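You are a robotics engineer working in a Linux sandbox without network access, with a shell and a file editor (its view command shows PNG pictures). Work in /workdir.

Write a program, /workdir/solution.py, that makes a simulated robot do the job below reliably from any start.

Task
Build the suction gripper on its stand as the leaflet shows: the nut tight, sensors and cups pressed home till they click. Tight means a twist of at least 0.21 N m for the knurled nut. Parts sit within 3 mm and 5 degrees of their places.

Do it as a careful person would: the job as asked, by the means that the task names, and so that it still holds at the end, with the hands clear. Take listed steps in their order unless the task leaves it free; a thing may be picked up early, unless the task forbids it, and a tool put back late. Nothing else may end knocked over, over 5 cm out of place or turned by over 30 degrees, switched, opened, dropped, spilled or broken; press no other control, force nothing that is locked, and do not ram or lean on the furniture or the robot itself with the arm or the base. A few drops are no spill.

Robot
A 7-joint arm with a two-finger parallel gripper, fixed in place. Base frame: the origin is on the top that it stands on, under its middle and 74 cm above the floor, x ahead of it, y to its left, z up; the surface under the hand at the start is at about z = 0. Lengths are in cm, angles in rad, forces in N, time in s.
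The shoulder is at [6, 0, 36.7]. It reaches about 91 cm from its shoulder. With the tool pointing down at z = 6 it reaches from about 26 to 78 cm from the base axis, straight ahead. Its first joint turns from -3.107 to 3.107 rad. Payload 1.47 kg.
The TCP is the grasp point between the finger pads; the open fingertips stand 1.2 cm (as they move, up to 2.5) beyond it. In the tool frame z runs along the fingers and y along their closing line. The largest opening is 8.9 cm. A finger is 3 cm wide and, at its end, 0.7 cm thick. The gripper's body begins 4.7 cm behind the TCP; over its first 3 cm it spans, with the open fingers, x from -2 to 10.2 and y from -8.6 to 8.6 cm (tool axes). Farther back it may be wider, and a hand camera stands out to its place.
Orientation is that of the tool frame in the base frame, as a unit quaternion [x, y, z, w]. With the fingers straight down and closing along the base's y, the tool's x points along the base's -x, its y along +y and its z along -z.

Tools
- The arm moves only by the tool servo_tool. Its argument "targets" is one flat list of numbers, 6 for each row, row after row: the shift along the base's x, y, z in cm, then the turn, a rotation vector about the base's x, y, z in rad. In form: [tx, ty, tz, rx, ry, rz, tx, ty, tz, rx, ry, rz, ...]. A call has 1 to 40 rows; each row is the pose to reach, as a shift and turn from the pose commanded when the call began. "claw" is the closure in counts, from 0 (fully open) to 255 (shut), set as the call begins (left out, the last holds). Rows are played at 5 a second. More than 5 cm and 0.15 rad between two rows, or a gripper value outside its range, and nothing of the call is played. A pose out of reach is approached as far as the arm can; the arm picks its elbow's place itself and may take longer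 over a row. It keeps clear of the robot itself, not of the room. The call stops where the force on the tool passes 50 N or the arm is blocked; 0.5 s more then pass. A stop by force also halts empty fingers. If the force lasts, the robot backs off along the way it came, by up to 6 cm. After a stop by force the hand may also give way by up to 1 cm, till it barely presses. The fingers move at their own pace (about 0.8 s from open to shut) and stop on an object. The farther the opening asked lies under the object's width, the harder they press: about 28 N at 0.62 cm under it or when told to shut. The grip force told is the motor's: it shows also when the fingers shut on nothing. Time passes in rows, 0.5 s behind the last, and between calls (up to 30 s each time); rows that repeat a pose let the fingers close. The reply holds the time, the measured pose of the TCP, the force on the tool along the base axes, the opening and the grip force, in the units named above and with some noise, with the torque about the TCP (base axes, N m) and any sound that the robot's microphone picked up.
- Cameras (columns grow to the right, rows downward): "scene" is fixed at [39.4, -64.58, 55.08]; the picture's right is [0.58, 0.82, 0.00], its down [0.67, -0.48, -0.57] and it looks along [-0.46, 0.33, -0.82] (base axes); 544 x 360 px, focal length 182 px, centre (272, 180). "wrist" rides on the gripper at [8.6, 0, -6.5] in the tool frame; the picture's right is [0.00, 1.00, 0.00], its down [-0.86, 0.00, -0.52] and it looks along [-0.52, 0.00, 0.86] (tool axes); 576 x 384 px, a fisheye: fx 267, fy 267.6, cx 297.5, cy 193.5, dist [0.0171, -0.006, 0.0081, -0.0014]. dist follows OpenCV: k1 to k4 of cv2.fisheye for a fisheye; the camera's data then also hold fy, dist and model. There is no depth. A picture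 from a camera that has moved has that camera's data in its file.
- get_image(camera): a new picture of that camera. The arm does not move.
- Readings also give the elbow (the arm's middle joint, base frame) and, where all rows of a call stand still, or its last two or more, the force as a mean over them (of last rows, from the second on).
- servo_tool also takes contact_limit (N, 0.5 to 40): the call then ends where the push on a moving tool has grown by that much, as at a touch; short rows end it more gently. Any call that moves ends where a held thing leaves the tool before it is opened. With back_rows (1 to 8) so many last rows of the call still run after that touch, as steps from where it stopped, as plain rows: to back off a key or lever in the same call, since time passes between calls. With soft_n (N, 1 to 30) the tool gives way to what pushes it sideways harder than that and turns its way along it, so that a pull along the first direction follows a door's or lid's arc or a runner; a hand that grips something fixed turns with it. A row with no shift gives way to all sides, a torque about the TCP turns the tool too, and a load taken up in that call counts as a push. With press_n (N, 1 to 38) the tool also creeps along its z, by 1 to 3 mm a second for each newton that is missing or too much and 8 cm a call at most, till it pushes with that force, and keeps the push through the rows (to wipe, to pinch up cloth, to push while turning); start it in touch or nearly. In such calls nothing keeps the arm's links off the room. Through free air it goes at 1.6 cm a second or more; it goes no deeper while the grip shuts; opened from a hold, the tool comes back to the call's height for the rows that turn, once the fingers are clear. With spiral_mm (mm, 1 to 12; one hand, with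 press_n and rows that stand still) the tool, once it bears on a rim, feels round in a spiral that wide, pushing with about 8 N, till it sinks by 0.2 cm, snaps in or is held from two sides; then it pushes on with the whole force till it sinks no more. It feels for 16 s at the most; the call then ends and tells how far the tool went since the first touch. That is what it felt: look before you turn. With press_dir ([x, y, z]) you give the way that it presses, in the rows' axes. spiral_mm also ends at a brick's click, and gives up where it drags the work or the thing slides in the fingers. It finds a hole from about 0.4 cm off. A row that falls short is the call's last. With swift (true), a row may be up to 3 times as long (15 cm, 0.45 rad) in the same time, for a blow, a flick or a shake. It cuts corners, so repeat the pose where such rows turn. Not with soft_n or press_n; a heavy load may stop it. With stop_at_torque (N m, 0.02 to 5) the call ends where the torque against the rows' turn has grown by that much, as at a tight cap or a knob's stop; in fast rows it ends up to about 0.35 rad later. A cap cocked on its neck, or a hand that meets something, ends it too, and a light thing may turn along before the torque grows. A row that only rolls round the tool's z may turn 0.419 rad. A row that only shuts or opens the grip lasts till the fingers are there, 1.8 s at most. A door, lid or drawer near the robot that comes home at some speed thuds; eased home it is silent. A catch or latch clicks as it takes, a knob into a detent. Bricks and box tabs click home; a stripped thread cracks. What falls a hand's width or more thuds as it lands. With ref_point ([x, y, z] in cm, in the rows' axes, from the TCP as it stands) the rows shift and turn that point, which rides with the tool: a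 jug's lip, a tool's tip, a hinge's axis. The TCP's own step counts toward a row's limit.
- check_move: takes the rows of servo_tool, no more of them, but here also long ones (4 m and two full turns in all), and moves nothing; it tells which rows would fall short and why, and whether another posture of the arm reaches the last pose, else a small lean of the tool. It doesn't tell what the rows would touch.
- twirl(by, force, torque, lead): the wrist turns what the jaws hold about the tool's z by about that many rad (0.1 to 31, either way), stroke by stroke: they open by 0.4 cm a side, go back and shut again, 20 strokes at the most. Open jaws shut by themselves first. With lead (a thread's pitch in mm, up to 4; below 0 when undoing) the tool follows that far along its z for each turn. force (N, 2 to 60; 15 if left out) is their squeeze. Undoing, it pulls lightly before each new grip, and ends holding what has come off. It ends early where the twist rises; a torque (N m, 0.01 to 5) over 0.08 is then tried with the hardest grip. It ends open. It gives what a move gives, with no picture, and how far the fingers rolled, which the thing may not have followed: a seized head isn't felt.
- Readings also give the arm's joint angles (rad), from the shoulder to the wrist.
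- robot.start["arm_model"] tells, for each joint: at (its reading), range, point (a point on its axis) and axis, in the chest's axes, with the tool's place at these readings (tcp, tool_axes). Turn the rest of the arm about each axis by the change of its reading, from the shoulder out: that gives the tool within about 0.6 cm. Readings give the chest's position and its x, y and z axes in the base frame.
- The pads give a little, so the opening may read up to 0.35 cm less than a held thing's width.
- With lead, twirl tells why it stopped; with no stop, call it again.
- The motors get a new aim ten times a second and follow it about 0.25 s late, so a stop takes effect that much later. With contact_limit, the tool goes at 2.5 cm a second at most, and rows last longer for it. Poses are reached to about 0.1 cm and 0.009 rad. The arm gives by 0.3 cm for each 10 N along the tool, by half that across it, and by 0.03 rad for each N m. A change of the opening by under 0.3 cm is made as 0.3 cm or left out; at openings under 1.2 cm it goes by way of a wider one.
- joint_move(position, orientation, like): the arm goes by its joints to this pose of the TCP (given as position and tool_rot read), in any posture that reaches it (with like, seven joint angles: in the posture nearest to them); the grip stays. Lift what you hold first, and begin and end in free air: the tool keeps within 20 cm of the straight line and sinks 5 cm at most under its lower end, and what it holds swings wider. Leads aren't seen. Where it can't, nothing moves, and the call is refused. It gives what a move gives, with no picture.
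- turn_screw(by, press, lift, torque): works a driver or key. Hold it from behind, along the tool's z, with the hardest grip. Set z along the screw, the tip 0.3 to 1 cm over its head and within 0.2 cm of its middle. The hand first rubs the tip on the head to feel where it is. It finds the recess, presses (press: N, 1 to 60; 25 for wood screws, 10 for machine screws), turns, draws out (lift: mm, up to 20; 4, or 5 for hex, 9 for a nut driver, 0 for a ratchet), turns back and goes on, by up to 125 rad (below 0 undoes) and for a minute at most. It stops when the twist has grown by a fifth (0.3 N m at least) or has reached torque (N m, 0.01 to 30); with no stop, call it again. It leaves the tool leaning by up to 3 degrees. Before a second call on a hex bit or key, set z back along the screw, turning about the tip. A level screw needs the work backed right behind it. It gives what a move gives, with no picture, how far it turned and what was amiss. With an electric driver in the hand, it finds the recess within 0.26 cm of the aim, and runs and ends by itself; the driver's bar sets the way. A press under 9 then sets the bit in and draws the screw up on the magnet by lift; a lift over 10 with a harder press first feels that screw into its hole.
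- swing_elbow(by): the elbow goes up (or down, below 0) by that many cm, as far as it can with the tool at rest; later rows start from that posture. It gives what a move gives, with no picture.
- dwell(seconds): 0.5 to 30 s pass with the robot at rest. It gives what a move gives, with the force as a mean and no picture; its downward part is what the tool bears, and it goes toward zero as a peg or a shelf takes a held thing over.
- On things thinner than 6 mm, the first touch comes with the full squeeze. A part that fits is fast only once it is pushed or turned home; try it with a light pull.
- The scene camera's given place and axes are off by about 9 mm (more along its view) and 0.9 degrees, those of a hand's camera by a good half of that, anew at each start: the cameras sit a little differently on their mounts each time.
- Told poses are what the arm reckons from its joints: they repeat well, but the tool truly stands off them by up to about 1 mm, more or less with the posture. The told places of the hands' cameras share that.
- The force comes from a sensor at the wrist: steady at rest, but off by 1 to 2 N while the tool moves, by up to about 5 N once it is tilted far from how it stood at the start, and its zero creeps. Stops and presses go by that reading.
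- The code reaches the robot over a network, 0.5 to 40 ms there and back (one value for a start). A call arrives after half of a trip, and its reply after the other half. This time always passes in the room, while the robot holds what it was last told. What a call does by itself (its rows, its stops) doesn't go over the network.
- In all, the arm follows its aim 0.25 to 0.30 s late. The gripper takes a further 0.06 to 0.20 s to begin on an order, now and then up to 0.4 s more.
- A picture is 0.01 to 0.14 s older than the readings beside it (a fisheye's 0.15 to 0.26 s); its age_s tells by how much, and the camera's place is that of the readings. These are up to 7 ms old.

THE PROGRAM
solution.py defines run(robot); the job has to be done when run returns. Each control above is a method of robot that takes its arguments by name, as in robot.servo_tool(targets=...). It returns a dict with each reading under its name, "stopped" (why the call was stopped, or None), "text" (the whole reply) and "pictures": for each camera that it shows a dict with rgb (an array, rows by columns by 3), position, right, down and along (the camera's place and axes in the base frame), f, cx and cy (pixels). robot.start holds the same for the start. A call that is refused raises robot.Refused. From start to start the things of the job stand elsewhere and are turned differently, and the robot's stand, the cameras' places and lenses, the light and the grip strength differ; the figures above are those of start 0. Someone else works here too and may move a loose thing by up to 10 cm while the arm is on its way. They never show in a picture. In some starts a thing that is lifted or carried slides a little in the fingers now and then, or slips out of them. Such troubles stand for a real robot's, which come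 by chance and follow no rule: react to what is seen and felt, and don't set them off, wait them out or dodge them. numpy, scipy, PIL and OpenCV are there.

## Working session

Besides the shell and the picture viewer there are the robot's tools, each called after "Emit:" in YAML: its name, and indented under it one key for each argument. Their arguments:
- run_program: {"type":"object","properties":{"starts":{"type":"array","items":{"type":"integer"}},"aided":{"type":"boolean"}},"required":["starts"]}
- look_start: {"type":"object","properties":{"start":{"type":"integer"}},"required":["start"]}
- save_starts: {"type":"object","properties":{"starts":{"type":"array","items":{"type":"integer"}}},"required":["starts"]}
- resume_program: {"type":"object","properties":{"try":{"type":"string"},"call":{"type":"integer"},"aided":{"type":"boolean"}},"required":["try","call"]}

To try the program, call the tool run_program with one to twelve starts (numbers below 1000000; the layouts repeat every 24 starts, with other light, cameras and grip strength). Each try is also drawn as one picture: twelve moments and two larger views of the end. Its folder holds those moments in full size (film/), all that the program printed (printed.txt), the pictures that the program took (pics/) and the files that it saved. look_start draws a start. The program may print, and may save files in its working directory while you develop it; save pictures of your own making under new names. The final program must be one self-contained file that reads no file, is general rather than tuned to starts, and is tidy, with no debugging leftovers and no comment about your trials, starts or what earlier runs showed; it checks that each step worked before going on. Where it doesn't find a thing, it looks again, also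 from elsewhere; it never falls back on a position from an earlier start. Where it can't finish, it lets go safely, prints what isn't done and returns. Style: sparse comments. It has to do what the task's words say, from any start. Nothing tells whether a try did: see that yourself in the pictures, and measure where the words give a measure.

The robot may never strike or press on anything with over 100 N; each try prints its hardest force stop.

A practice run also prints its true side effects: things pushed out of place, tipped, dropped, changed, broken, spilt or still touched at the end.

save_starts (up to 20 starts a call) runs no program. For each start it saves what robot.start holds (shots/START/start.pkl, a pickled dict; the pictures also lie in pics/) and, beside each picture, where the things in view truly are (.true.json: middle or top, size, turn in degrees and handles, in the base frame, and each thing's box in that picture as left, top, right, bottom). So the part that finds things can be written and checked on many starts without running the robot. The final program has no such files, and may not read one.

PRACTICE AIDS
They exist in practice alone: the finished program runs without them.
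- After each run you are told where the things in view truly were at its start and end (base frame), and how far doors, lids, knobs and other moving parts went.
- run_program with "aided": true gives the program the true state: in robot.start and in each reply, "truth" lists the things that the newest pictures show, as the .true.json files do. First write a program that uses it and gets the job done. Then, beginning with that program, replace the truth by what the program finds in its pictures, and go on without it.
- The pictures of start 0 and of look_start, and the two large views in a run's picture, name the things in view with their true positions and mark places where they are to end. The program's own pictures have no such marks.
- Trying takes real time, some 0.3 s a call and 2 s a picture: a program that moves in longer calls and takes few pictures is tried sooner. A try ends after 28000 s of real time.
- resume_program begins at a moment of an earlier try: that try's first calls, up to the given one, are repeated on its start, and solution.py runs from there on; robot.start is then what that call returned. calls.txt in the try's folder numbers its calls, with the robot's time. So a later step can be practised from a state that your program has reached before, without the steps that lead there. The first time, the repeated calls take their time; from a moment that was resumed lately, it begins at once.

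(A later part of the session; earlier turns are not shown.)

```bash
cd /workdir; cat src/40_world.py src/30_search.py
```

```text
# ---------------------------------------------------------------- the work place

COUNTS = {'carrier': 1, 'guide': 1, 'stem': 4, 'sensor': 2, 'cup': 4, 'nut': 1}
FRAMES = ('carrier', 'guide')
# The least share of its outline that must show for a part to count as seen.
PLAIN = {'carrier': 0.35, 'guide': 0.35, 'stem': 0.3, 'sensor': 0.38, 'cup': 0.45, 'nut': 0.38}
LINK_RADIUS = 6.0


class World:
    """What is known of the table and the things on it."""

    def __init__(self):
        self.plinth = Body('plinth', np.eye(4))
        self.stand = self.holder = self.leaflet = self.table = self.bare = None
        self.walls, self.loose, self.ghosts, self.planned, self.mounted = [], [], [], [], {}

    @property
    def things(self):
        return [b for b in (self.plinth, self.stand, self.holder, self.leaflet) if b] + self.parts

    @property
    def parts(self):
        return [*self.mounted.values(), *self.loose]

    def lacking(self, kind):
        return COUNTS[kind] - sum(b.kind == kind for b in self.parts)

    def floor(self, P, below):
        """The height of the highest surface, up to below, that a part at each point would rest on."""
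        flat, top = P.reshape(-1, 3) * (1, 1, 0), np.zeros(P.size // 3)
        for body in self.things:
            if body.kind in ('stand', 'holder', *FRAMES) and tilt(body) < 0.1:
                wide = body.shape.half[:, 0] > 1.15
                for z in set((body.shape.mid + body.shape.half)[wide, 2] + body.T[2, 3]):
                    i, d = body.near(flat + (z - 0.15) * Z, 0)
                    i = i[(d.min(1) < 0) & (z < below)]
                    top[i] = np.maximum(top[i], z)
        return top.reshape(P.shape[:-1])

    def find_bounds(self, views):
        """The leaflet, the bare table, and walls at its back and far end."""
        frame = self.stand.T
        self.leaflet = find_leaflet(frame, views)
        self.table = Map(frame, (-70, 80), (-60, 50), 1.0, views)
        bare = cv2.morphologyEx(np.uint8(self.table.layer(SOLID, 0, 1) < 0.35), cv2.MORPH_OPEN, np.ones((3, 3)))
        labels = ndimage.label(bare)[0]
        self.bare = labels == np.bincount(labels[labels > 0], minlength=1).argmax()
        x, y = self.table.x[self.bare], self.table.y[self.bare]
        self.extent = min(x.min(), -45), max(x.max(), 45), min(y.min(), -25), max(y.max(), 27)
        self.walls = [Body('wall', frame @ pose(self.extent[1] * X)),
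                      Body('wall', frame @ pose(self.extent[3] * Y, np.pi / 2 * Z))]

    def find_frames(self, views):
        grid = Map(self.stand.T, self.extent[:2], self.extent[2:], 0.5, views, self.things)
        if not self.holder:
            holder = find_flat('holder', grid, LIGHT, HOLDER_TOP, self.things)
            self.holder = holder if holder and merit(holder) > 0.3 else None
        for kind, tone, z in (('guide', SCARLET, 0.8), ('carrier', LIGHT, 1.0)):
            if not self.lacking(kind):
                continue
            frame = find_flat(kind, grid, tone, z, self.things, 4)
            if not frame or merit(frame) < 0.6:
                space = Map(self.stand.T, self.extent[:2], self.extent[2:], 0.6, views, [self.plinth, self.leaflet])
                askew = max(find_askew(kind, space, tone, self.things), key=merit)
                frame = askew if not frame or merit(askew) > merit(frame) + 0.1 else frame
            frame = max(frame, turned_over(frame, views, self.things), key=merit)
            if merit(frame) > PLAIN[kind]:
                self.loose.append(frame)

    def find_seated(self, kind, seat, views):
        """Finds a part that has come to rest in a seat, or on its rim."""
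        found = max((fit(Body(kind, shifted(seat, z * Z)), nearest_views(views, seat[:3, 3], 4), self.things,
                         (0.15, 0.15, 0.15, 0.03, 0.03, 0), (4, 3, 2, 2)) for z in (0, 0.4, 0.8)), key=merit)
        if self.trust(found) > PLAIN[kind] + 0.08:
            self.loose.append(found)

    def find_small(self, views, below=2.0):
        """Finds the small parts that are lacking, on surfaces up to a height."""
        x0, x1, y0, y1 = np.add(self.extent, (4, -4, 2, -4)) if below < 3 else (-9, 9, -8, 8)
        cover = [b for b in self.things if b.kind not in LOOKS] if below < 3 else ()
        grid = Map(self.stand.T, (x0, x1), (y0, y1), 0.3, views, cover)
        floor = self.floor(grid.points, below)
        card = apply(inv(self.leaflet.T), grid.points)
        allowed = (abs(card[..., 0]) > 22) | (card[..., 1] < -0.4)
        for kind in filter(self.lacking, LOOKS):
            seeds = []
            for tone, pattern, z in clues(kind):
                peaks = [T[:3, 3] for _, T in grid.peaks(grid.layer(tone, floor + z), pattern, 2.5, [0], 30, 1.5, allowed)]
                peaks = [at + self.floor(at, below) * Z for at in peaks]
                seeds += enumerate(at for at in peaks if self.is_free(at + z * Z, 0.5))
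            found, tried = [], []
            for _, at in sorted(seeds, key=lambda seed: seed[0]):
                if all(np.linalg.norm(at - p) > 1.2 for p in tried) and len(tried) < self.lacking(kind) + 9:
                    tried.append(at)
                    part = best_rest(kind, at, views, self.things)
                    self.tried = getattr(self, 'tried', []) + [part]  # DEBUG
                    if self.fits(part):
                        found = self.distinct(found + [part])
                    if sum(self.trust(b) > PLAIN[kind] + 0.14 for b in found) >= self.lacking(kind):
                        break
            for part in found:
                if self.lacking(kind) and self.trust(part) > PLAIN[kind]:
                    self.loose.append(part)

    def has_left(self, body, views):
        """Whether the views plainly show that a thing is not at its place."""
        check = fit(Body(body.kind, body.T), nearest_views(views, body.centre, 4),
                    [b for b in self.things if b is not body], (0.2, 0.2, 0.02, 0, 0, 0.01), (3, 2))
        return check.seen > 45 and check.score < 0.2

    def confirms(self, part, views, afresh=False):
        """Fits a part to new views, if need be in any way that it can rest there; tells whether they show it."""
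        others = [b for b in self.things if b is not part]
        spin = 0.1 if part.kind not in LOOKS or np.sin(tilt(part)) > 0.1 else 0
        rock = 0.02 * (part.kind in FRAMES and np.linalg.norm(part.T - settled(part)) + tilt(part) > 0.1)
        found = fit(Body(part.kind, part.T), views, others, (0.5, 0.5, 0.02 + 5 * rock, rock, rock, spin))
        if afresh and part.kind in LOOKS and merit(found) < PLAIN[part.kind] + 0.25:
            at = mark(part) * (1, 1, 0)
            found = max(found, best_rest(part.kind, at + self.floor(at, part.centre[2]) * Z, views, others), key=merit)
        part.score, part.seen = found.score, found.seen
        if merit(found) > PLAIN[part.kind] + 0.12 * (not afresh):
            part.T = found.T
            return True
        return False

    def update(self, views, seats):
        """Forgets what the views show to have left, and finds what is lacking; seats are pairs of a kind and a pose."""
        def stays(body):
            near = nearest_views(views, body.centre, 4)
            return not near or self.confirms(body, near) or body.seen < 45

        if self.holder and self.has_left(self.holder, views):
            self.holder = None
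        self.loose = list(filter(stays, self.loose))
        self.find_frames(views)
        if not self.lacking('guide') and not any(b.kind == 'guide' for b in self.mounted.values()):
            self.mounted = {step: b for step, b in self.mounted.items() if b.kind != 'stem' or not self.has_left(b, views)}
        for kind, seat in seats:
            if self.lacking(kind) and all(np.linalg.norm((b.T - seat)[:3, 3]) > 1.2 or b.kind != kind for b in self.loose):
                self.find_seated(kind, seat, views)
        self.find_small(views)
        if any(map(self.lacking, LOOKS)):
            self.find_small(views, 11)

    def distinct(self, parts):
        best = []
        for part in sorted(parts, key=self.trust, reverse=True):
            if all(np.linalg.norm(mark(part) - mark(b)) > 1.4 for b in best):
                best.append(part)
        return best

    def fits(self, part):
        """Whether a part could lie there: in nothing else, and borne by something."""
        return -0.3 < bedding(part, self.things) < 0.4 and self.is_free(mark(part), 0.3)

    def trust(self, part):
        """Less where little of it shows, or where a closer look has found none before."""
        doubts = sum(b.kind == part.kind and np.linalg.norm(b.centre - part.centre) < 1.5 for b in self.ghosts)
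        return part.score * part.seen / (part.seen + 30) - 0.15 * doubts

    def is_free(self, point, margin):
        return min(b.gap(point[None]) for b in self.things) > margin

    def is_bare(self, at, view, held):
        """Checks a place on the table, and strikes it off where something has been put there."""
        P = at + np.vstack([ring(r) for r in np.arange(0.5, 8 if held.kind in FRAMES else 4, 0.5)])
        uv = view.project(P)[None]
        seen = view.inside(uv) * view.sample(view.unhidden([held]), uv)
        if (seen * view.sample(view.tones[SOLID], uv)).sum() < 12 + 0.05 * seen.sum():
            return True
        self.bare &= np.linalg.norm(self.table.points - at, axis=2) > 6
        return False

    def free_spots(self, part, count=4):
        """Places on the bare table, in easy reach and far from other things."""
        P = self.table.points.reshape(-1, 3)
        room = ndimage.distance_transform_edt(self.bare).ravel()
        for body in self.loose:
            if body is not part:
                i, d = body.near(P + 0.5 * Z, 10)
                room[i] = np.minimum(room[i], d.min(1))
        reach = np.linalg.norm((P - SHOULDER)[:, :2], axis=1)
        to_stand = np.linalg.norm(P - self.stand.T[:3, 3], axis=1)
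        need = 7 if part.kind in FRAMES else 2.5
        value = (np.minimum(room - need, 5) - 0.4 * np.maximum(abs(reach - 50) - 5, 0) - 0.02 * to_stand
                 - 0.5 * np.maximum(17 + need - to_stand, 0) - 0.5 * np.maximum(self.table.y.ravel() - 3, 0))
        value[room < need + 1] = -99
        spots = []
        while len(spots) < count and value.max() > -99:
            spots.append(P[value.argmax()] * (1, 1, 0))
            value[np.linalg.norm(P - spots[-1], axis=1) < 7] = -99
        return spots

    def clearance(self, tool, width, links=(), load=None, skip=()):
        """The least gap, up to 2.5, of the hand, the arm's links and a carried part from all else.

        Heights are known better than places, so what lies beneath counts as farther."""
        hand = Body('hand', tool, hand_shape(round(width, 1)))
        skin = apply(tool, hand.shape.skin)
        gap = min(2.5, (skin[:, 2] * np.where(hand.shape.skin[:, 2] > -3, 6, 0.7)).min())
        carried = None if load is None else apply(load.T, load.shape.skin) + 0.5 * Z
        for body in (b for b in self.things[::-1] + self.walls + self.planned if b not in skip):
            if gap < 0:
                break
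            if body.kind not in COUNTS:
                gap = body.gap(skin + 0.3 * Z, gap if load is None else body.gap(carried, gap))
            elif np.linalg.norm(body.centre - tool[:3, 3]) < 40:
                points, lower = apply(body.T, body.shape.skin), Z * (body.kind in FRAMES)
                gap = hand.gap(points - 0.3 * lower, gap if load is None else load.gap(points - 0.5 * lower, gap))
            if len(links) and body is not self.plinth:
                gap = min(body.gap(links, LINK_RADIUS + gap), links[:, 2].min()) - LINK_RADIUS
        return gap


# ---------------------------------------------------------------- finding things

class Map:
    """The views laid onto a grid over the table, in the axes of a frame."""

    def __init__(self, frame, x, y, step, views, cover=()):
        self.frame, self.step, self.views = frame, step, views
        self.x, self.y = np.meshgrid(np.arange(*x, step), np.arange(*y, step))
        self.points = apply(frame, np.dstack([self.x, self.y, 0 * self.x]))
        self.open = [view.unhidden(cover) for view in views]

    def layer(self, tone, z, unseen=0.0):
        """The mean of a tone over the views that see each point at height z."""
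        P = self.points + np.multiply.outer(z, Z)
        total, weight = 0.01 * unseen, 0.01
        for view, mask in zip(self.views, self.open):
            uv = view.project(P)
            w = view.inside(uv) * view.sample(mask, uv) * 900 / ((P - view.eye) ** 2).sum(2)
            total, weight = total + w * view.sample(view.tones[tone], uv), weight + w
        return (total / weight).astype(np.float32)

    def peaks(self, layer, pattern, radius, turns, count, apart, allowed=True):
        """Where a pattern fits best; pattern(P) gives pairs of a region and its weight."""
        ticks = np.arange(-round(radius / self.step), round(radius / self.step) + 1) * self.step
        P = np.dstack([*np.meshgrid(ticks, ticks), np.zeros((len(ticks),) * 2)]).reshape(-1, 3)
        scores = []
        for turn in turns:
            kernel = sum(w * region / region.sum() for region, w in pattern(apply(pose(turn=-turn * Z), P)))
            scores.append(cv2.filter2D(layer, -1, kernel.reshape(len(ticks), -1).astype(np.float32)))
        best, which, out = np.where(allowed, np.max(scores, 0), 0), np.argmax(scores, 0), []
        while len(out) < count and best.max() > 0.1:
            at = np.unravel_index(best.argmax(), best.shape)
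            out.append((best[at], self.frame @ pose((self.x[at], self.y[at], 0), turns[which[at]] * Z)))
            best[np.hypot(self.x - self.x[at], self.y - self.y[at]) < apart] = 0
        return out


def section(kind, z):
    def pattern(P):
        d = SHAPES[kind].distances(P + z * Z).min(1)
        return (d < 0, 1), ((d > 0.5) & (d < 1.6), -1)
    return pattern


def leaflet_foot(P):
    x, y = abs(P[:, 0]), P[:, 1]
    strip = (y > 0.2) & (y < 1.7)
    return (strip & (x < 21), 1), ((y < -0.2) & (y > -1.7) & (x < 21), -0.6), (strip & (x > 21) & (x < 24), -0.4)


ON_TABLE = (1.5, 1.5, 0.02, 0, 0, 0.12)
ASKEW = (1.5, 1.5, 1.5, 0.2, 0.2, 0.2)


def find_flat(kind, grid, tone, z, others, count=3):
    """The best fit of a thing that lies flat on the table and looks the same after half a turn."""
    found = [Body(kind, T) for _, T in grid.peaks(grid.layer(tone, z), section(kind, z - 0.1), 15,
                                                  np.arange(0, np.pi, np.pi / 36), count, 6)]
    for body in found:
        fit(body, nearest_views(grid.views, body.centre, 4), others, ON_TABLE, (8, 6, 4, 3, 2, 2))
    return max(found, key=lambda b: b.score * min(b.seen, 60), default=None)


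def find_askew(kind, grid, tone, others):
    """Fits of a frame that has come to rest at any height and tilt, from a random search through the tone."""
    volume = np.pad(np.dstack([grid.layer(tone, z) for z in np.arange(0, 15, grid.step)]).swapaxes(0, 1), 1)
    corner = np.array([grid.x.min(), grid.y.min(), 0]) - grid.step
    P = np.array(list(itertools.product(np.arange(-8, 8.1), np.arange(-7, 7.1), [0.0])))
    (inside, _), (outside, _) = section(kind, 0.4)(P)
    weights = (inside / inside.sum() - outside / outside.sum())[inside | outside]
    random, count, odds = np.random.default_rng(0), 40000, volume.ravel().astype(float) ** 6 + 1e-12
    R = Rotation.from_euler('ZYZ', random.random((count, 3)) ** (1, 2, 1) * (2 * np.pi, np.pi / 2, np.pi))
    cells = np.unravel_index(random.choice(odds.size, count, p=odds / odds.sum()), volume.shape)
    at = corner + grid.step * np.column_stack(cells) - R.apply(random.choice(P[inside], count))
    for spread in (1, 0.8, 0.6, 0.4, 0.3, 0.2, 0):
        Q = P[inside | outside] @ R.as_matrix().swapaxes(1, 2) + at[:, None]
        score = ndimage.map_coordinates(volume, ((Q - corner) / grid.step).T, order=1).T @ weights
        best = np.repeat(np.argsort(-score)[:300], 20)
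        jitter = spread * random.normal(size=(len(best), 6)) * (np.arange(len(best)) % 20 > 0)[:, None]
        at, R = at[best] + jitter[:, :3], Rotation.from_rotvec(0.15 * jitter[:, 3:]) * R[best]
    starts = []
    for T in (grid.frame @ pose(p, turn) @ pose(-0.4 * Z) for p, turn in zip(at[::20], R[::20].as_rotvec())):
        if len(starts) < 4 and all(np.linalg.norm((T - U)[:3, 3]) + 5 * angle(T[:3, 2], U[:3, 2]) > 1.5 for U in starts):
            starts.append(T)
    return [fit(Body(kind, T), nearest_views(grid.views, T[:3, 3], 5), others, ASKEW, (12, 10, 8, 6, 4, 3, 2, 2))
            for T in starts]


def turned_over(frame, views, others):
    T = frame.T @ pose(2 * frame.shape.half[0, 2] * Z, np.pi * X)
    return fit(Body(frame.kind, T), nearest_views(views, frame.centre, 4), others, (0.3, 0.3, 0.3, 0.02, 0.02, 0.02))


def find_leaflet(frame, views):
    grid = Map(frame, (-40, 40), (0, 36), 0.5, views)
    found = grid.peaks(grid.layer(SOLID, 0.4, 0.5), leaflet_foot, 25, np.arange(-0.2, 0.21, 0.02), 1, 5,
                       (abs(grid.x) < 10) & (grid.y > 10) & (grid.y < 26))
    score, T = found[0] if found else (0, frame @ pose(17 * Y))
    leaflet = Body('leaflet', T @ pose(turn=(np.pi / 2 - 0.47) * X))
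    leaflet.score = score
    return leaflet


def find_stand(views):
    """The stand, with its y toward the leaflet."""
    plinth = [Body('plinth', np.eye(4))]
    grid = Map(np.eye(4), (-50, 85), (-85, 85), 0.5, views, plinth)
    stand = find_flat('stand', grid, SOLID, 1.0, plinth, 5)
    if stand:
        stand.T = max(stand.T, stand.T @ pose(turn=np.pi * Z), key=lambda T: find_leaflet(T, views).score)
    return stand


def nearest_views(views, point, count):
    return sorted((v for v in views if v.shows(point)), key=lambda v: np.linalg.norm(v.eye - point))[:count]


# Each small part's tone, where that lies along its axis, and the tilts at which the part comes to rest.
LOOKS = {'stem': (YELLOW, 1.62, (0, 1.66)), 'sensor': (ORANGE, 2.7, (0, 1.66, 1.29, np.pi)),
         'cup': (BLACK, 1.2, (0, 1.34, np.pi)), 'nut': (LIGHT, 1.1, (0, np.pi / 2, np.pi))}


def mark(part):
    return apply(part.T, LOOKS[part.kind][1] * Z) if part.kind in LOOKS else part.centre


def tilt(part):
    return angle(part.axis, Z)


def resting(kind, at, lean=0.0, turn=0.0):
    """A part that rests on the level of at, with its toned middle above it."""
    part = Body(kind, pose(turn=turn * Z) @ pose(turn=lean * Y))
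    part.T[:3, 3] = at - (*mark(part)[:2], apply(part.T, part.shape.skin)[:, 2].min())
    return part


def settled(part):
    """The pose into which a part sinks when it is let go on the table."""
    rest = min(LOOKS[part.kind][2] if part.kind in LOOKS else (0, np.pi / 2, np.pi), key=lambda lean: abs(lean - tilt(part)))
    T = nudged(part.T, np.r_[0 * Z, (rest - tilt(part)) * unit(np.cross(Z, part.axis))], mark(part))
    return shifted(T, -apply(T, part.shape.skin)[:, 2].min() * Z)


def spot(P):
    return (r < 0.6, 1), ((r > 1.7) & (r < 2.3), -0.8)


def rim(P):
    return ((r > 1.15) & (r < 1.5), 1), ((r > 0.7) & (r < 1.0), -0.6), ((r > 1.8) & (r < 2.2), -0.4)


def dot(P):
    return (r < 0.4, 1), ((r > 0.7) & (r < 1.2), -1)


def clues(kind):
    """What gives a part away: a tone, its pattern and its height."""
    tone, _, leans = LOOKS[kind]
    spots = [(tone, spot, mark(resting(kind, 0 * Z, lean))[2]) for lean in leans[:2]]
    return spots + {'nut': [(HOLE, dot, 1.5), (EDGE, rim, 1.4)], 'cup': [(EDGE, rim, 2.2)]}.get(kind, [])


def bedding(part, others):
    """The gap between a part and what is nearest to it; below zero where it would be sunk in."""
    skin = apply(part.T, part.shape.skin)
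    return min(skin[:, 2].min(), *(b.gap(skin) for b in others if b is not part))


def best_rest(kind, at, views, others):
    """Tries each way in which the part can rest near a point."""
    def settle(start, spread, spans=(6, 4, 3, 2)):
        return fit(start, views, others, spread, spans)

    def value(part):
        return merit(part) + min(bedding(part, others) + 0.2, 0)

    views, found = nearest_views(views, at, 4), []
    for lean in LOOKS[kind][2]:
        lying = np.sin(lean) > 0.1
        for turn in np.arange(0, 6.28, np.pi / 3) if lying else [0]:
            found.append(settle(resting(kind, at, lean, turn), (0.5, 0.5, 0.03, 0, 0, 0.5 * lying)))
        if found[0].score > 0.85:
            break
    best = max(found, key=value)
    if 0.2 < best.score < 0.65:
        starts = [Body(kind, shifted(b.T, d)) for b in {best, found[0]} for d in ring(0.6, n=5)]
        best = max([best] + [settle(b, (0.5, 0.5, 0.03, 0, 0, 0.3 * (np.sin(tilt(b)) > 0.1))) for b in starts], key=value)
    found.sort(key=merit, reverse=True)
    if found[0].score > 0.25 and value(best) < 0.65 and len(views) > 1:
        starts = [Body(kind, b.T) for b in {best, *found[:3]}]
        starts += [resting(kind, at * (1, 1, 0) + max(at[2] - 1, 0.2) * Z, 0.45, k * np.pi / 2) for k in range(4)]
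        leaning = max((settle(b, (0.5, 0.5, 0.4, 0.25, 0.25, 0.25), (6, 4, 3, 3, 2, 2)) for b in starts), key=value)
        if value(leaning) > value(best) + 0.12:
            return leaning
    return best


def merit(part):
    return part.score * part.seen / (part.seen + 5) - 0.04 * (tilt(part) > 0.1)
```

```bash
cd /workdir; cat src/10_geometry.py; cat src/x_debug.py; cat tmp/lg.sh; cat tmp/tr.py tmp/show.py tmp/synth.py
```

```text
"""Builds the suction gripper on its stand. Lengths are in cm, angles in rad, poses are 4 x 4."""
import copy
import itertools
from dataclasses import dataclass, replace
from functools import cached_property, lru_cache

import cv2
import numpy as np
from scipy import ndimage
from scipy.spatial.transform import Rotation

X, Y, Z = np.eye(3)


# ---------------------------------------------------------------- geometry

def unit(v):
    return v / (np.linalg.norm(v, axis=-1, keepdims=True) + 1e-12)


def wrap(a):
    return (a + np.pi) % (2 * np.pi) - np.pi


def heading(v):
    return np.arctan2(v[1], v[0])


def angle(a, b):
    return np.arccos(np.clip(unit(a) @ unit(b), -1, 1))


def pose(at=(0, 0, 0), turn=(0, 0, 0)):
    T = np.eye(4)
    T[:3, :3] = cv2.Rodrigues(np.array(turn, float))[0]
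    T[:3, 3] = at
    return T


def from_axes(at, x, z):
    z = unit(np.asarray(z, float))
    y = unit(np.cross(z, x))
    T = np.eye(4)
    T[:3] = np.column_stack([np.cross(y, z), y, z, at])
    return T


def inv(T):
    return np.linalg.inv(T)


def apply(T, P):
    return np.asarray(P, float) @ T[:3, :3].T + T[:3, 3]


def shifted(T, d):
    return pose(d) @ T


def turn_between(A, B):
    return Rotation.from_matrix(B[:3, :3] @ A[:3, :3].T).as_rotvec()


def ring(r, z=0.0, n=24, at=(0, 0)):
    a = (np.arange(n) + 0.5) * 2 * np.pi / n
    return np.column_stack([at[0] + r * np.cos(a), at[1] + r * np.sin(a), np.full(n, z)])


# ---------------------------------------------------------------- shapes

STEEL, DARK, RED, BRASS, WHITE, SLATE, AMBER = range(7)
# The mix of R, G and B in which each material stands out; steel can be lighter or darker than its ground.
CONTRAST = np.array([[0.6, 0.4, 0], [-0.33, -0.33, -0.34], [1, -0.5, -0.5], [0.5, 0.5, -1], [0.6, 0.4, 0],
                     [0, -0.3, -0.7], [0.4, 0.35, -0.75]])
# Materials in the same group differ little from each other.
GROUP = np.array([STEEL, DARK, RED, BRASS, STEEL, DARK, AMBER, -1])


def box(material, x, y, z):
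    lo, hi = np.array([sorted(x), sorted(y), sorted(z)]).T
    return [[*(lo + hi) / 2, *(hi - lo) / 2, 0, 0, material]]


def lathe(material, *profile, at=(0, 0)):
    return [[*at, (z0 + z1) / 2, (r0 + r1) / 2, (r0 + r1) / 2, (z1 - z0) / 2, 1, (r1 - r0) / (z1 - z0), material]
            for (r0, z0), (r1, z1) in zip(profile, profile[1:]) if z1 > z0]


def disc(material, r, z0, z1, at=(0, 0)):
    return lathe(material, (r, z0), (r, z1), at=at)


class Shape:
    """Boxes and upright cones, with round marks (x, y, z, radius, material) that face up, or down at z = 0."""

    def __init__(self, solids, marks=(), pitch=0.5):
        s = np.array(solids, float)
        self.mid, self.half, self.round, self.slope = s[:, :3], s[:, 3:6], s[:, 6] > 0, s[:, 7]
        self.material = s[:, 8].astype(int)
        self.marks, self.pitch = marks, pitch
        reach = self.half + np.outer(abs(self.slope) * self.half[:, 2], [1, 1, 0])
        self.lo, self.hi = (self.mid - reach).min(0), (self.mid + reach).max(0)
        self.centre = (self.lo + self.hi) / 2

    def distances(self, P):
        (x, y, z), (w, d, h) = P.T[..., None] - self.mid.T[:, None], self.half.T
        a, b, c = abs(x) - w, abs(y) - d, abs(z) - h
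        if self.round.any():
            a = np.where(self.round, np.sqrt(x * x + y * y) - w - self.slope * np.clip(z, -h, h), a)
            b = np.where(self.round, -99, b)
        outside = np.sqrt(np.maximum(a, 0) ** 2 + np.maximum(b, 0) ** 2 + np.maximum(c, 0) ** 2)
        return outside + np.minimum(np.maximum(np.maximum(a, b), c), 0)

    @lru_cache(256)
    def shells(self):
        """Points all over the surface of each solid."""
        out = []
        for mid, half, is_round, slope in zip(self.mid, self.half, self.round, self.slope):
            step = max(0.4, min(half.min(), 1.5), half.max() / 8)
            ticks = [np.linspace(-h, h, int(np.ceil(2 * h / step)) + 1) for h in half]
            if is_round:
                out.append(np.vstack([mid + ring(half[0] + slope * z, z, 12) for z in ticks[2]]))
            else:
                P = np.stack(np.meshgrid(*ticks), -1).reshape(-1, 3)
                out.append(mid + P[(abs(P) > half - 1e-6).any(1)])
        return out

    @cached_property
    def skin(self):
        return np.vstack(self.shells())

    @lru_cache(64)
    def creases(self):
        """Points on the sharp edges: rows of point, both faces' normals and material."""
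        rows = []
        for mid, half, is_round, slope, material in zip(self.mid, self.half, self.round, self.slope, self.material):
            if is_round:
                for s in (-1, 1):
                    r = half[0] + s * slope * half[2]
                    for n in ring(1, n=max(12, int(2 * np.pi * r / self.pitch))):
                        rows.append([*(mid + r * n + s * half[2] * Z), *(s * Z), *unit(n - slope * Z), material])
                continue
            for k, s, t in itertools.product(range(3), (-1, 1), (-1, 1)):
                along, a, b = np.roll(np.eye(3), -k, 0)
                n = max(1, int(2 * half[k] / self.pitch))
                for u in (np.arange(n) + 0.5) * 2 / n - 1:
                    rows.append([*(mid + half * (u * along + s * a + t * b)), *(s * a), *(t * b), material])
        return np.array(rows)

    def contour(self, eye):
        """Outline as seen from eye: points, tangents, outward directions, materials, and which are marks."""
        c = self.creases()
        P, a, b = c[:, :3], c[:, 3:6], c[:, 6:9]
        keep = ((eye - P) * a).sum(1) * ((eye - P) * b).sum(1) < 0
        rows = [np.column_stack([P, np.cross(a, b), a + b, c[:, 9], np.zeros(len(c))])[keep]]
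        for i in np.flatnonzero(self.round):
            e, r, h, slope = eye - self.mid[i], self.half[i, 0], self.half[i, 2], self.slope[i]
            k = (r + slope * e[2]) / (np.hypot(e[0], e[1]) + 1e-9)
            count = max(1, int(2 * np.hypot(h, h * slope) / self.pitch))
            for side in (-1, 1) if abs(k) < 1 else ():
                t = heading(e) + side * np.arccos(k)
                n = np.array([np.cos(t), np.sin(t), 0])
                rows += [[*(self.mid[i] + (r + slope * z) * n + z * Z), *(Z + slope * n), *(n - slope * Z),
                          self.material[i], 0] for z in ((np.arange(count) + 0.5) * 2 / count - 1) * h]
        for x, y, z, r, material in self.marks:
            if unit(eye - (x, y, z))[2] * (1 if z else -1) > 0.4:
                rows += [[*((x, y, z) + r * n), -n[1], n[0], 0, *n, material, 1] for n in ring(1, n=12)]
        rows = np.vstack(rows)
        P, tangent = rows[:, :3], unit(rows[:, 3:6])
        out = unit(np.cross(tangent, eye - P))
        out *= np.sign((out * rows[:, 6:9]).sum(1))[:, None]
        return P, tangent, out, rows[:, 9].astype(int), rows[:, 10] > 0


def h_frame(material, thick):
    return (box(material, (-4.32, 4.32), (-1.79, 1.79), (0, thick))
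            + box(material, (4.32, 6.68), (-5.48, 5.48), (0, thick))
            + box(material, (-6.68, -4.32), (-5.48, 5.48), (0, thick)))


CORNERS = [(x, y) for x in (-5.5, 5.5) for y in (-4.2, 4.2)]
GROMMETS = [(-5.5, 0), (5.5, 0)]
BLOCK_TOP = 6.2
HOLDER_TOP = 1.6
SHAPES = {
    'stand': Shape(box(SLATE, (-5.97, 5.97), (-4.49, 4.49), (0, 1)) + box(SLATE, (-8.18, 8.18), (-1.2, 1.2), (0, 0.5))
                   + disc(DARK, 2.45, 1, 3) + disc(STEEL, 3.6, 3, 3.7)
                   + box(STEEL, (-2.98, 2.98), (-1.88, 1.88), (3.7, BLOCK_TOP))
                   + box(STEEL, (-1.9, 1.9), (-3.1, -1.88), (4.3, 5.4)) + disc(STEEL, 0.4, BLOCK_TOP, 10.75),
                   [(x, 0, 0.8, 0.47, WHITE) for x in (-7.15, 7.15)]),
    'holder': Shape(box(DARK, (-10, 10), (-7.5, 7.5), (0, 0.4)) + box(WHITE, (-10, 10), (-7.5, 7.5), (0.4, HOLDER_TOP)),
                    pitch=1.0),
    'leaflet': Shape(box(WHITE, (-21, 21), (0, 29.7), (-0.3, 0)), pitch=1.5),
    'carrier': Shape(h_frame(STEEL, 1.0) + disc(STEEL, 1.1, 1.0, 2.4),
                     [(x, y, z, 0.44, DARK) for x, y in CORNERS for z in (0, 1)] + [(0, 0, z, 0.46, DARK) for z in (0, 2.4)]),
    'guide': Shape(h_frame(RED, 0.8) + sum((disc(DARK, 1.05, 0.8, 1.03, at) for at in GROMMETS), []),
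                   [(x, y, z, 0.47, DARK) for x, y in CORNERS + [(0, 0)] for z in (0, 0.8)]
                   + [(x, y, 0, 0.62, DARK) for x, y in GROMMETS]),
    'stem': Shape(disc(STEEL, 0.39, 0, 0.93) + disc(BRASS, 0.78, 0.93, 2.32) + disc(STEEL, 0.39, 2.32, 5.5)
                  + disc(STEEL, 0.27, 5.5, 6.28), pitch=0.2),
    'sensor': Shape(disc(STEEL, 0.58, 0, 1.2) + disc(STEEL, 0.93, 1.2, 1.45) + disc(AMBER, 0.69, 1.45, 3.93),
                    [(0, 0, 3.96, 0.38, STEEL)], pitch=0.2),
    'cup': Shape(lathe(DARK, (0.83, 0), (0.83, 1.0), (1.16, 1.32), (0.82, 1.68), (1.29, 2.13), (1.29, 2.19)),
                 [(0, 0, 2.1, 0.2, DARK)], pitch=0.2),
    'nut': Shape(disc(STEEL, 0.8, 0, 0.5) + disc(STEEL, 1.36, 0.5, 1.52),
                 [(0, 0, 1.52, 0.42, DARK), (0, 0, 0, 0.47, DARK)], pitch=0.2),
    'plinth': Shape(box(DARK, (-14.5, 14), (-9, 22), (7.3, 10)) + disc(DARK, 10, 0, 7.3)
                    + disc(WHITE, 7, 10, 45, (6, 0)) + disc(DARK, 4, 10, 90, (-11, 17))),
    'wall': Shape(box(WHITE, (0, 20), (-200, 200), (-10, 200))),
}


def tip_depth(width):
    """How far the fingertips stand beyond the TCP; they move on an arc."""
    return np.sqrt(5.5 ** 2 - (width / 2 - 0.9) ** 2) - 3.0


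@lru_cache(256)
def hand_shape(width, with_camera=True):
    g, tip = width / 2, tip_depth(width)
    solids = (box(DARK, (-2, 3.8), (-5.3, 5.3), (-7.7, -6.5)) + box(WHITE, (-3.8, 3.8), (-5.3, 5.3), (-16, -7.7))
              + box(WHITE, (-5, 5), (-5, 5), (-30, -16))
              + box(DARK, (-6.6, -3.8), (-2.5, 2.5), (-16, -9)) + box(DARK, (3.8, 8), (-0.9, 0.9), (-15, -9)))
    for s in (-1, 1):
        for outer, back, front in ((0.7, 1.9, 0), (1.3, 4.2, 1.9), (2.0, 5.6, 4.2), (3.3, 6.5, 5.6),
                                   (min(5.0, 8.7 - g), 10, 6.5)):
            solids += box(DARK, (-1.52, 1.52), (s * g, s * (g + outer)), (tip - back, tip - front))
    if with_camera:
        solids += box(DARK, (7, 10.3), (-1.9, 1.9), (-10.5, -5.3)) + box(DARK, (7, 11.9), (-1.9, 1.9), (-10.5, -7))
    return Shape(solids)


class Body:
    def __init__(self, kind, T, shape=None):
        self.kind, self.T, self.shape = kind, T, shape or SHAPES[kind]
        self.score, self.seen = 0.0, 0

    @property
    def centre(self):
        return apply(self.T, self.shape.centre)

    @property
    def axis(self):
        return self.T[:3, 2]

    def near(self, P, within):
        """Indices of the points that may lie within that distance, and their distances to each solid."""
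        q = (P - self.T[:3, 3]) @ self.T[:3, :3]
        x, y, z = (abs(q - self.shape.centre) < self.shape.hi - self.shape.centre + within).T
        i = np.flatnonzero(x & y & z)
        return i, self.shape.distances(q[i]) if len(i) else np.zeros((0, 1))

    def gap(self, P, within=2.5):
        return self.near(P, max(within, 0))[1].min(initial=within)


import pickle, time
np.set_printoptions(suppress=True, linewidth=200)
LOG = open('log.txt', 'w') if __name__ != '__main__' and 'NOLOG' not in globals() else None
_print = print
NOTES = []
def say(*a):
    _print(*a, file=LOG, flush=True)
def print(*a):
    say('##', *a)
    NOTES.append(' '.join(map(str, a))) if LOG else 0
NAMES = {'carrier frame':'carrier','guide frame':'guide','cup stem':'stem','suction cup':'cup','board sensor':'sensor','knurled nut':'nut','parts holder':'holder','leaflet':'leaflet'}
def fmt(T): return f"{T[:3,3].round(2)} yaw {np.degrees(heading(T[:3,0])):.1f} tilt {np.degrees(angle(T[:3,2],Z)):.0f}"
class Spy:
    def __init__(s, robot):
        s.r, s.truth, s.seen, s.n, s.pics, s.t0, s.arm = robot, [], [], 0, 0, time.time(), None
    def __getattr__(s, k):
        f = getattr(s.r, k)
        if k in ('start', 'Refused'): return f
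        def call(**kw):
            o = f(**kw); s.n += 1
            if k == 'get_image':
                s.truth = o.get('truth', []); s.seen += s.truth; s.pics += 1
                pickle.dump((o['pictures']['wrist'], s.arm.tool, s.arm.width, s.arm.mount, s.arm.gains, s.truth, state(s.arm)), open(f'v{s.n}.pkl', 'wb'))
            return o
        return call
def state(arm):
    w = arm.world; f = lambda b: b and (b.kind, b.T)
    return dict(stand=f(w.stand), holder=f(w.holder), leaflet=f(w.leaflet), loose=[f(b) for b in w.loose], mounted={k: f(b) for k, b in w.mounted.items()}, held=f(arm.held))
def debug_reply(arm, o):
    arm.robot.arm = arm
    skip = ('t:','position','tool_rot','ft_force','torque','width','grasp_force','joint angles','elbow','chest position','chest axes','truth','mean force','joints allow','stops so far','arm_model')
    extra = [l.replace("the force on the tool changed by as much as was asked; the commanded pose now lies on the row's line, as far along as the tool got", 'touch') for l in o['text'].split('\n') if not l.startswith(skip)]
    if extra and o['t'] > 0: say(f'     |{arm.robot.n}', o['t'], o['position'], 'F', o['ft_force'], 'w', o['width'], extra)
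def truly(truth, part):
    c = [(np.linalg.norm(part.centre - t['centre']), k) for k, t in enumerate(truth) if NAMES.get(t['name']) == part.kind]
    if not c: return ''
    t = truth[min(c)[1]]
    return f"err {(part.centre - t['centre']).round(1)} T{t['tilt']}" + (f" Y{t['yaw']}" if part.kind in FRAMES else '')
def debug_part(b, part, tag):
    say(f'   {tag}@{b.robot.n} {fmt(part.T)} score {part.score:.2f} {part.seen}', truly(b.robot.truth, part))
def debug_hold(b, firm, slid, best):
    H = inv(b.arm.tool); f = lambda p: f'{((H @ p.T) - b.arm.hold)[:3, 3].round(2)} {np.degrees(turn_between(b.arm.hold, H @ p.T)).round(1)} {p.score:.2f} {p.seen}'
    say(f'   hold@{b.robot.n} w {b.arm.width} firm', f(firm), 'slid', f(slid), truly(b.robot.truth, firm), 'SLID' if best is slid else '')
def debug_world(b, views):
    w = b.world
    say(f'world@{b.robot.n} stand', fmt(w.stand.T), 'mount', b.arm.mount[:3, 3].round(2), 'extent', np.round(w.extent), f'leaflet {w.leaflet.score:.2f}', 'lacking', [k for k in COUNTS if w.lacking(k)])
    for p in w.loose + [w.holder] * bool(w.holder): say('   ', p.kind, fmt(p.T), f'{p.score:.2f} {p.seen}', truly(b.robot.seen[::-1], p))
    pickle.dump(([(v.data, v.tool) for v in views], b.robot.seen, b.robot.start), open(f'survey{b.searches}.pkl', 'wb')); b.robot.seen = []
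def debug_end(b):
    _print(' | '.join(NOTES)[-600:], f'[{b.robot.n} calls, {b.robot.pics} pictures, {time.time() - b.robot.t0:.0f} s, cpu {time.process_time():.0f}]')
#!/bin/bash
# lg.sh run [from-pattern] [lines]
f=/workdir/runs/$1/log.txt
grep -v "^    [a-z]" $f | sed "s/'stopped in row [0-9]*: touch'/T/; s/  */ /g" | cut -c1-${W:-190} | if [ -n "$2" ]; then grep -m1 -B${B:-8} -A${3:-30} -- "$2"; else cat; fi
import sys,pickle
for n in sys.argv[2:]:
    p=pickle.load(open(f'/workdir/runs/{sys.argv[1]}/v{n}.pkl','rb'))
    print(n,[(t['name'].split()[-2 if 'frame' in t['name'] else -1],t['centre'],t['tilt']) for t in p[5] if 'frame' in t['name'] or 'stem' in t['name'] or 'sensor' in t['name'] or 'nut' in t['name']])
import sys,pickle,numpy as np,cv2
from PIL import Image
# show.py run crop(x0,y0,x1,y1|all) scale calls...
run=sys.argv[1]; crop=sys.argv[2]; s=float(sys.argv[3]); ims=[]
for n in sys.argv[4:]:
    p=pickle.load(open(f'runs/{run}/v{n}.pkl','rb')); im=np.asarray(p[0]['rgb'])
    if crop!='all':
        x0,y0,x1,y1=map(int,crop.split(',')); im=im[y0:y1,x0:x1]
    im=cv2.resize(im,None,fx=s,fy=s,interpolation=cv2.INTER_CUBIC); cv2.putText(im,n,(4,14),0,0.5,(255,255,0),1); ims.append(im)
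c=max(1,min(len(ims),1300//ims[0].shape[1]))
while len(ims)%c: ims.append(0*ims[0])
Image.fromarray(np.vstack([np.hstack(ims[i:i+c]) for i in range(0,len(ims),c)])).save('tmp/o.png')
from crops import *
def base_world(run, upto):
    """world of a run's first survey with the first `upto` steps mounted"""
    views,th=load(f'/workdir/runs/{run}/survey0.pkl'); w=detect(views,th,False); fr={'stand':w.stand.T}
    for step in STEPS[:upto]:
        kind,base,seat=step; b=Body(kind,fr[base]@pose(seat)); fr[kind]=b.T; w.mounted[step]=b
        w.loose.remove(next(p for p in w.loose if p.kind==kind))
    w.tried=[]
    return w
```

```bash
cd /workdir; cat src/20_vision.py
```

```text
# ---------------------------------------------------------------- pictures

TABLE_BLUE = np.array([70, 100, 145])
SOLID, BLACK, SCARLET, ORANGE, YELLOW, LIGHT, EDGE, HOLE = range(8)


def ramp(v, zero, one):
    return np.clip((v - zero) / (one - zero), 0, 1)


def white_balance(picture):
    """The gains that bring the table top to its standard colour."""
    rgb = cv2.blur(np.asarray(picture['rgb'], np.float32), (5, 5)).reshape(-1, 3)
    rgb = rgb[rgb[:, 2] > 50]
    blueness = rgb[:, 2] / (rgb[:, 0] + 1)
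    return (TABLE_BLUE / np.median(rgb[blueness > 0.85 * np.percentile(blueness, 95)], 0)).astype(np.float32)


class View:
    """A picture, with the tool's pose and the hand's opening when it was taken."""

    def __init__(self, picture, tool, width, mount, gains):
        self.data, self.tool = picture, tool
        self.rgb = np.asarray(picture['rgb'], np.float32) * gains
        self.told = from_axes(picture['position'], picture['right'], picture['along'])
        self.T = self.told @ mount
        self.hand = Body('hand', tool, hand_shape(round(width, 1), False))

    @cached_property
    def tones(self):
        """How well each pixel fits each tone, from 0 to 1; SOLID is all that is not table."""
        r, g, b = cv2.split(cv2.GaussianBlur(self.rgb, (0, 0), 0.7))
        level, warmth, hue = (r + g + b) / 3, (r - b) / (r + b + 10), (g - b) / np.maximum(r - b, 1)
        solid, warm = ramp(warmth, -0.26, -0.14), ramp(warmth, 0.14, 0.26)
        return [solid, ramp(warmth, -0.3, -0.2) * ramp(level, 55, 38), warm * ramp(hue, 0.22, 0.12),
                warm * ramp(hue, 0.1, 0.2) * ramp(hue, 0.58, 0.48), warm * ramp(hue, 0.48, 0.58),
                solid * (1 - warm) * ramp(level, 60, 95), ramp(np.hypot(*np.gradient(level)) / np.sqrt(level + 10), 0.1, 0.8),
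                ramp(level / (cv2.blur(level, (15, 15)) + 1), 0.9, 0.6)]

    @cached_property
    def grain(self):
        smooth = cv2.blur(self.rgb[100:-100, 100:-100], (1, 3))
        return np.median(np.linalg.norm(smooth[:, 2:] - smooth[:, :-2], axis=2)) / 1.7

    def unhidden(self, bodies):
        """1 where the picture shows neither the hand nor what stands tall of these bodies."""
        mask = np.ones(self.rgb.shape[:2], np.float32)
        for body in [self.hand, *bodies]:
            for P in body.shape.shells():
                P = apply(body.T, P)
                if P[:, 2].max() > 2.5:
                    uv = self.project(P)[(P - self.eye) @ self.T[:3, 2] > 0.5]
                    if len(uv) > 2:
                        cv2.fillConvexPoly(mask, cv2.convexHull(uv.round().astype(np.int32)), 0)
        return cv2.erode(mask, np.ones((5, 5)))

    @property
    def eye(self):
        return self.T[:3, 3]

    def project(self, P, T=None):
        T, c = self.T if T is None else T, self.data
        q = (P - T[:3, 3]) @ T[:3, :3]
        r = np.hypot(q[..., 0], q[..., 1]) + 1e-9
        if c.get('model') == 'fisheye':
            t = np.arctan2(r, q[..., 2])
            k, t2 = c['dist'], np.minimum(t * t, 2.0)
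            scale = t * (1 + t2 * (k[0] + t2 * (k[1] + t2 * (k[2] + t2 * k[3])))) / r
        else:
            scale = 1 / np.maximum(q[..., 2], 1e-3)
        return np.stack([c['cx'] + c['f'] * scale * q[..., 0], c['cy'] + c.get('fy', c['f']) * scale * q[..., 1]], -1)

    def inside(self, uv, border=4):
        c, (h, w) = self.data, self.rgb.shape[:2]
        u, v = uv[..., 0], uv[..., 1]
        ok = (u > border) & (u < w - 1 - border) & (v > border) & (v < h - 1 - border)
        if c.get('model') == 'fisheye':
            ok &= np.hypot(u - c['cx'], v - c['cy']) < 1.07 * c['f'] - border
        return ok

    def shows(self, point):
        ray = self.eye + np.outer(np.arange(4, 14, 0.5), unit(point - self.eye))
        return self.inside(self.project(point), 12) and self.hand.gap(ray) > 0

    def sample(self, image, uv):
        return cv2.remap(image, uv.astype(np.float32), None, cv2.INTER_LINEAR)

    def outline(self, body, others):
        """The visible outline of a body: points in its frame, picture normals, materials, and which are faint."""
        P, tangent, out, material, is_mark = body.shape.contour(apply(inv(body.T), self.eye))
        W = apply(body.T, P)
        uv = self.project(W)
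        i = np.flatnonzero(self.inside(uv, 6))
        lift = np.where(is_mark[i, None], np.where(P[i, 2:] > 0, 0.14, -0.14) * Z, 0.05 * out[i])
        start = apply(body.T, P[i] + lift)
        ray = unit(start - self.eye)
        distance = np.linalg.norm(start - self.eye, axis=1)[:, None]
        steps = np.hstack([np.minimum(np.arange(4, 14, 0.6) - distance, -1),
                           np.maximum(np.sinh(np.linspace(-2.9, 2.4, 60)) * 1.6, 2 - distance)])
        line = (start[:, None] + steps[..., None] * ray[:, None]).reshape(-1, 3)
        met, own = np.full(steps.shape, -1), np.zeros(steps.shape, bool)
        for other in [self.hand] + [b for b in others if b is not body] + [body]:
            margin = 0 if other is body else 0.2 if other is self.hand else 0.03
            j, d = other.near(line, margin + 0.01)
            within = d.min(1) < margin
            met.flat[j[within]] = other.shape.material[d.argmin(1)[within]]
            own.flat[j[within]] = other is body or other is self.hand
        first = np.arange(len(i)), (met >= 0).argmax(1)
        faint = (GROUP[met[first]] == GROUP[material[i]]) & ~is_mark[i]
        keep = ((met[first] < 0) | (steps[first] > 0.01)) & ~(faint & own[first]) & (W[i, 2] > -0.3)
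        i, faint = i[keep], faint[keep] | (is_mark[i] & (material[i] == DARK) & (body.shape.material == DARK).all())[keep]
        along = unit(self.project(apply(body.T, P[i] + 0.02 * tangent[i])) - uv[i])
        normal = along[:, ::-1] * (1, -1)
        normal *= np.sign(((self.project(apply(body.T, P[i] + 0.02 * out[i])) - uv[i]) * normal).sum(1))[:, None]
        return P[i], normal, material[i], faint

    def find_edges(self, uv, normal, material, faint, span):
        """The likeliest edge across each outline point: its offset in px and its strength."""
        s = np.arange(-2 * span - 3, 2 * span + 4) / 2
        along = normal[:, ::-1] * (1, -1)
        colour = sum(self.sample(self.rgb, (uv + k * along)[:, None] + s[:, None] * normal[:, None])
                     for k in (-1, 0, 1)) / 3
        drop = colour[:, :-4] - colour[:, 4:]
        step = (drop * CONTRAST[material][:, None]).sum(2)
        either = faint | (material == STEEL)
        step[either] = np.linalg.norm(drop[either], axis=2) / 1.7
        s = s[2:-2]
        peak = (step[:, 1:-1] >= step[:, :-2]) & (step[:, 1:-1] >= step[:, 2:])
        weighed = np.sqrt(np.maximum(step[:, 1:-1], 0)) * peak * np.exp(-0.5 * (s[1:-1] / (0.8 * span)) ** 2)
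        k, n = weighed.argmax(1) + 1, np.arange(len(uv))
        a, b, c = step[n, k - 1], step[n, k], step[n, k + 1]
        offset = s[k] + 0.25 * np.clip((a - c) / np.minimum(a - 2 * b + c, -1e-6), -1, 1)
        return offset, np.where(weighed.max(1) > 0, b, 0)


def solve(residuals, spread, weights, scale, start=None):
    """Robust Gauss-Newton; spread is the prior deviation of each unknown from zero."""
    spread = np.asarray(spread, float)
    x = np.zeros(len(spread)) if start is None else np.array(start, float)
    free = np.flatnonzero(spread > 0)
    r = residuals(x)
    J = np.column_stack([(residuals(x + 1e-4 * np.eye(len(x))[k]) - r) / 1e-4 for k in free])
    prior, dx = np.diag(spread[free] ** -2.0), np.zeros(len(free))
    for _ in range(5):
        w = weights / (1 + ((r + J @ dx) / scale) ** 2) ** 2
        dx = -np.linalg.solve(J.T @ (w[:, None] * J) + prior, J.T @ (w * r) + prior @ x[free])
    x[free] += dx
    return x


class Match:
    """The edges that a view shows along a body's outline."""

    def __init__(self, view, body, others):
        self.view, self.body, self.bias = view, body, 0.0
        self.P, self.normal, self.material, self.faint = view.outline(body, others)
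        self.vote = np.where(self.faint, 0.5, 1)

    def search(self, span):
        uv = self.view.project(apply(self.body.T, self.P))
        self.offset, strength = self.view.find_edges(uv + self.bias * self.normal, self.normal, self.material,
                                                     self.faint, span)
        self.found = uv + self.offset[:, None] * self.normal
        self.weight = self.vote * np.clip((strength - 1 - 1.6 * self.view.grain) / np.where(self.faint, 6, 15), 0, 1)

    def misses(self, T, camera=None):
        return ((self.view.project(apply(T, self.P), camera) - self.found) * self.normal).sum(1)

    def again(self, view, body):
        """The same edges, as they were found, in a later view of a held part."""
        later = copy.copy(self)
        later.view, later.body, later.bias, later.vote = view, body, self.offset[:, None], self.weight + 0.01
        return later


def matches(bodies, views, others):
    found = [Match(view, body, others) for body in bodies for view in views]
    return [m for m in found if len(m.P) >= 6]


def nudged(T, x, about, axes=np.eye(3)):
    """T after a shift x[:3] and a turn x[3:] about a point, both in the given axes."""
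    return pose(about + axes @ x[:3], axes @ x[3:]) @ pose(-about) @ T


def support(found):
    """The share of the outline that lies on an edge of the right kind."""
    for m in found:
        m.search(2)
    hits = sum((m.weight / (1 + (m.offset / 0.8) ** 4)).sum() for m in found)
    return hits / sum(m.vote.sum() for m in found) if found else 0.0


def fit(body, views, others, spread, spans=(6, 4, 3, 2, 2), axes=np.eye(3), about=None, like=None):
    """Moves the body onto the edges in the views, as far as spread (3 shifts, 3 turns) allows."""
    T0, x, found = body.T, np.zeros(6), []
    about = body.centre if about is None else about
    for k, span in enumerate(spans):
        if k in (0, len(spans) - 2):
            found = [like.again(view, body) for view in views] if like else matches([body], views, others)
        if not found:
            break
        for m in found:
            m.search(span)
        x = solve(lambda x: np.concatenate([m.misses(nudged(T0, x, about, axes)) for m in found]), spread,
                  np.concatenate([m.weight for m in found]), span / 2, x)
        body.T = nudged(T0, x, about, axes)
    body.score, body.seen = support(found), sum(len(m.P) for m in found)
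    return body


def calibrate(bodies, views, others, mount, spans=(8, 6, 4, 3, 2, 2)):
    """Fits the camera's true seat on the hand together with bodies that lie on the table."""
    x = np.r_[mount[:3, 3], turn_between(np.eye(4), mount), np.zeros(6 * len(bodies))]
    spread = np.r_[[0.6] * 3, [0.012] * 3, [2, 2, 0.02, 0, 0, 0.2] * len(bodies)]
    starts = [(b.T, b.centre) for b in bodies]

    def place(x):
        return {b: nudged(T, x[6 * k + 6:6 * k + 12], about) for k, (b, (T, about)) in enumerate(zip(bodies, starts))}

    def residuals(x):
        T, seat = place(x), pose(x[:3], x[3:6])
        return np.concatenate([m.misses(T[m.body], m.view.told @ seat) for m in found])

    for k, span in enumerate(spans):
        if k in (0, len(spans) - 3):
            found = matches(bodies, views, others)
        for m in found:
            m.search(span)
        x = solve(residuals, spread, np.concatenate([m.weight for m in found]), span / 2, x)
        mount = pose(x[:3], x[3:6])
        for view in views:
            view.T = view.told @ mount
        for body, T in place(x).items():
            body.T = T
    return mount
```

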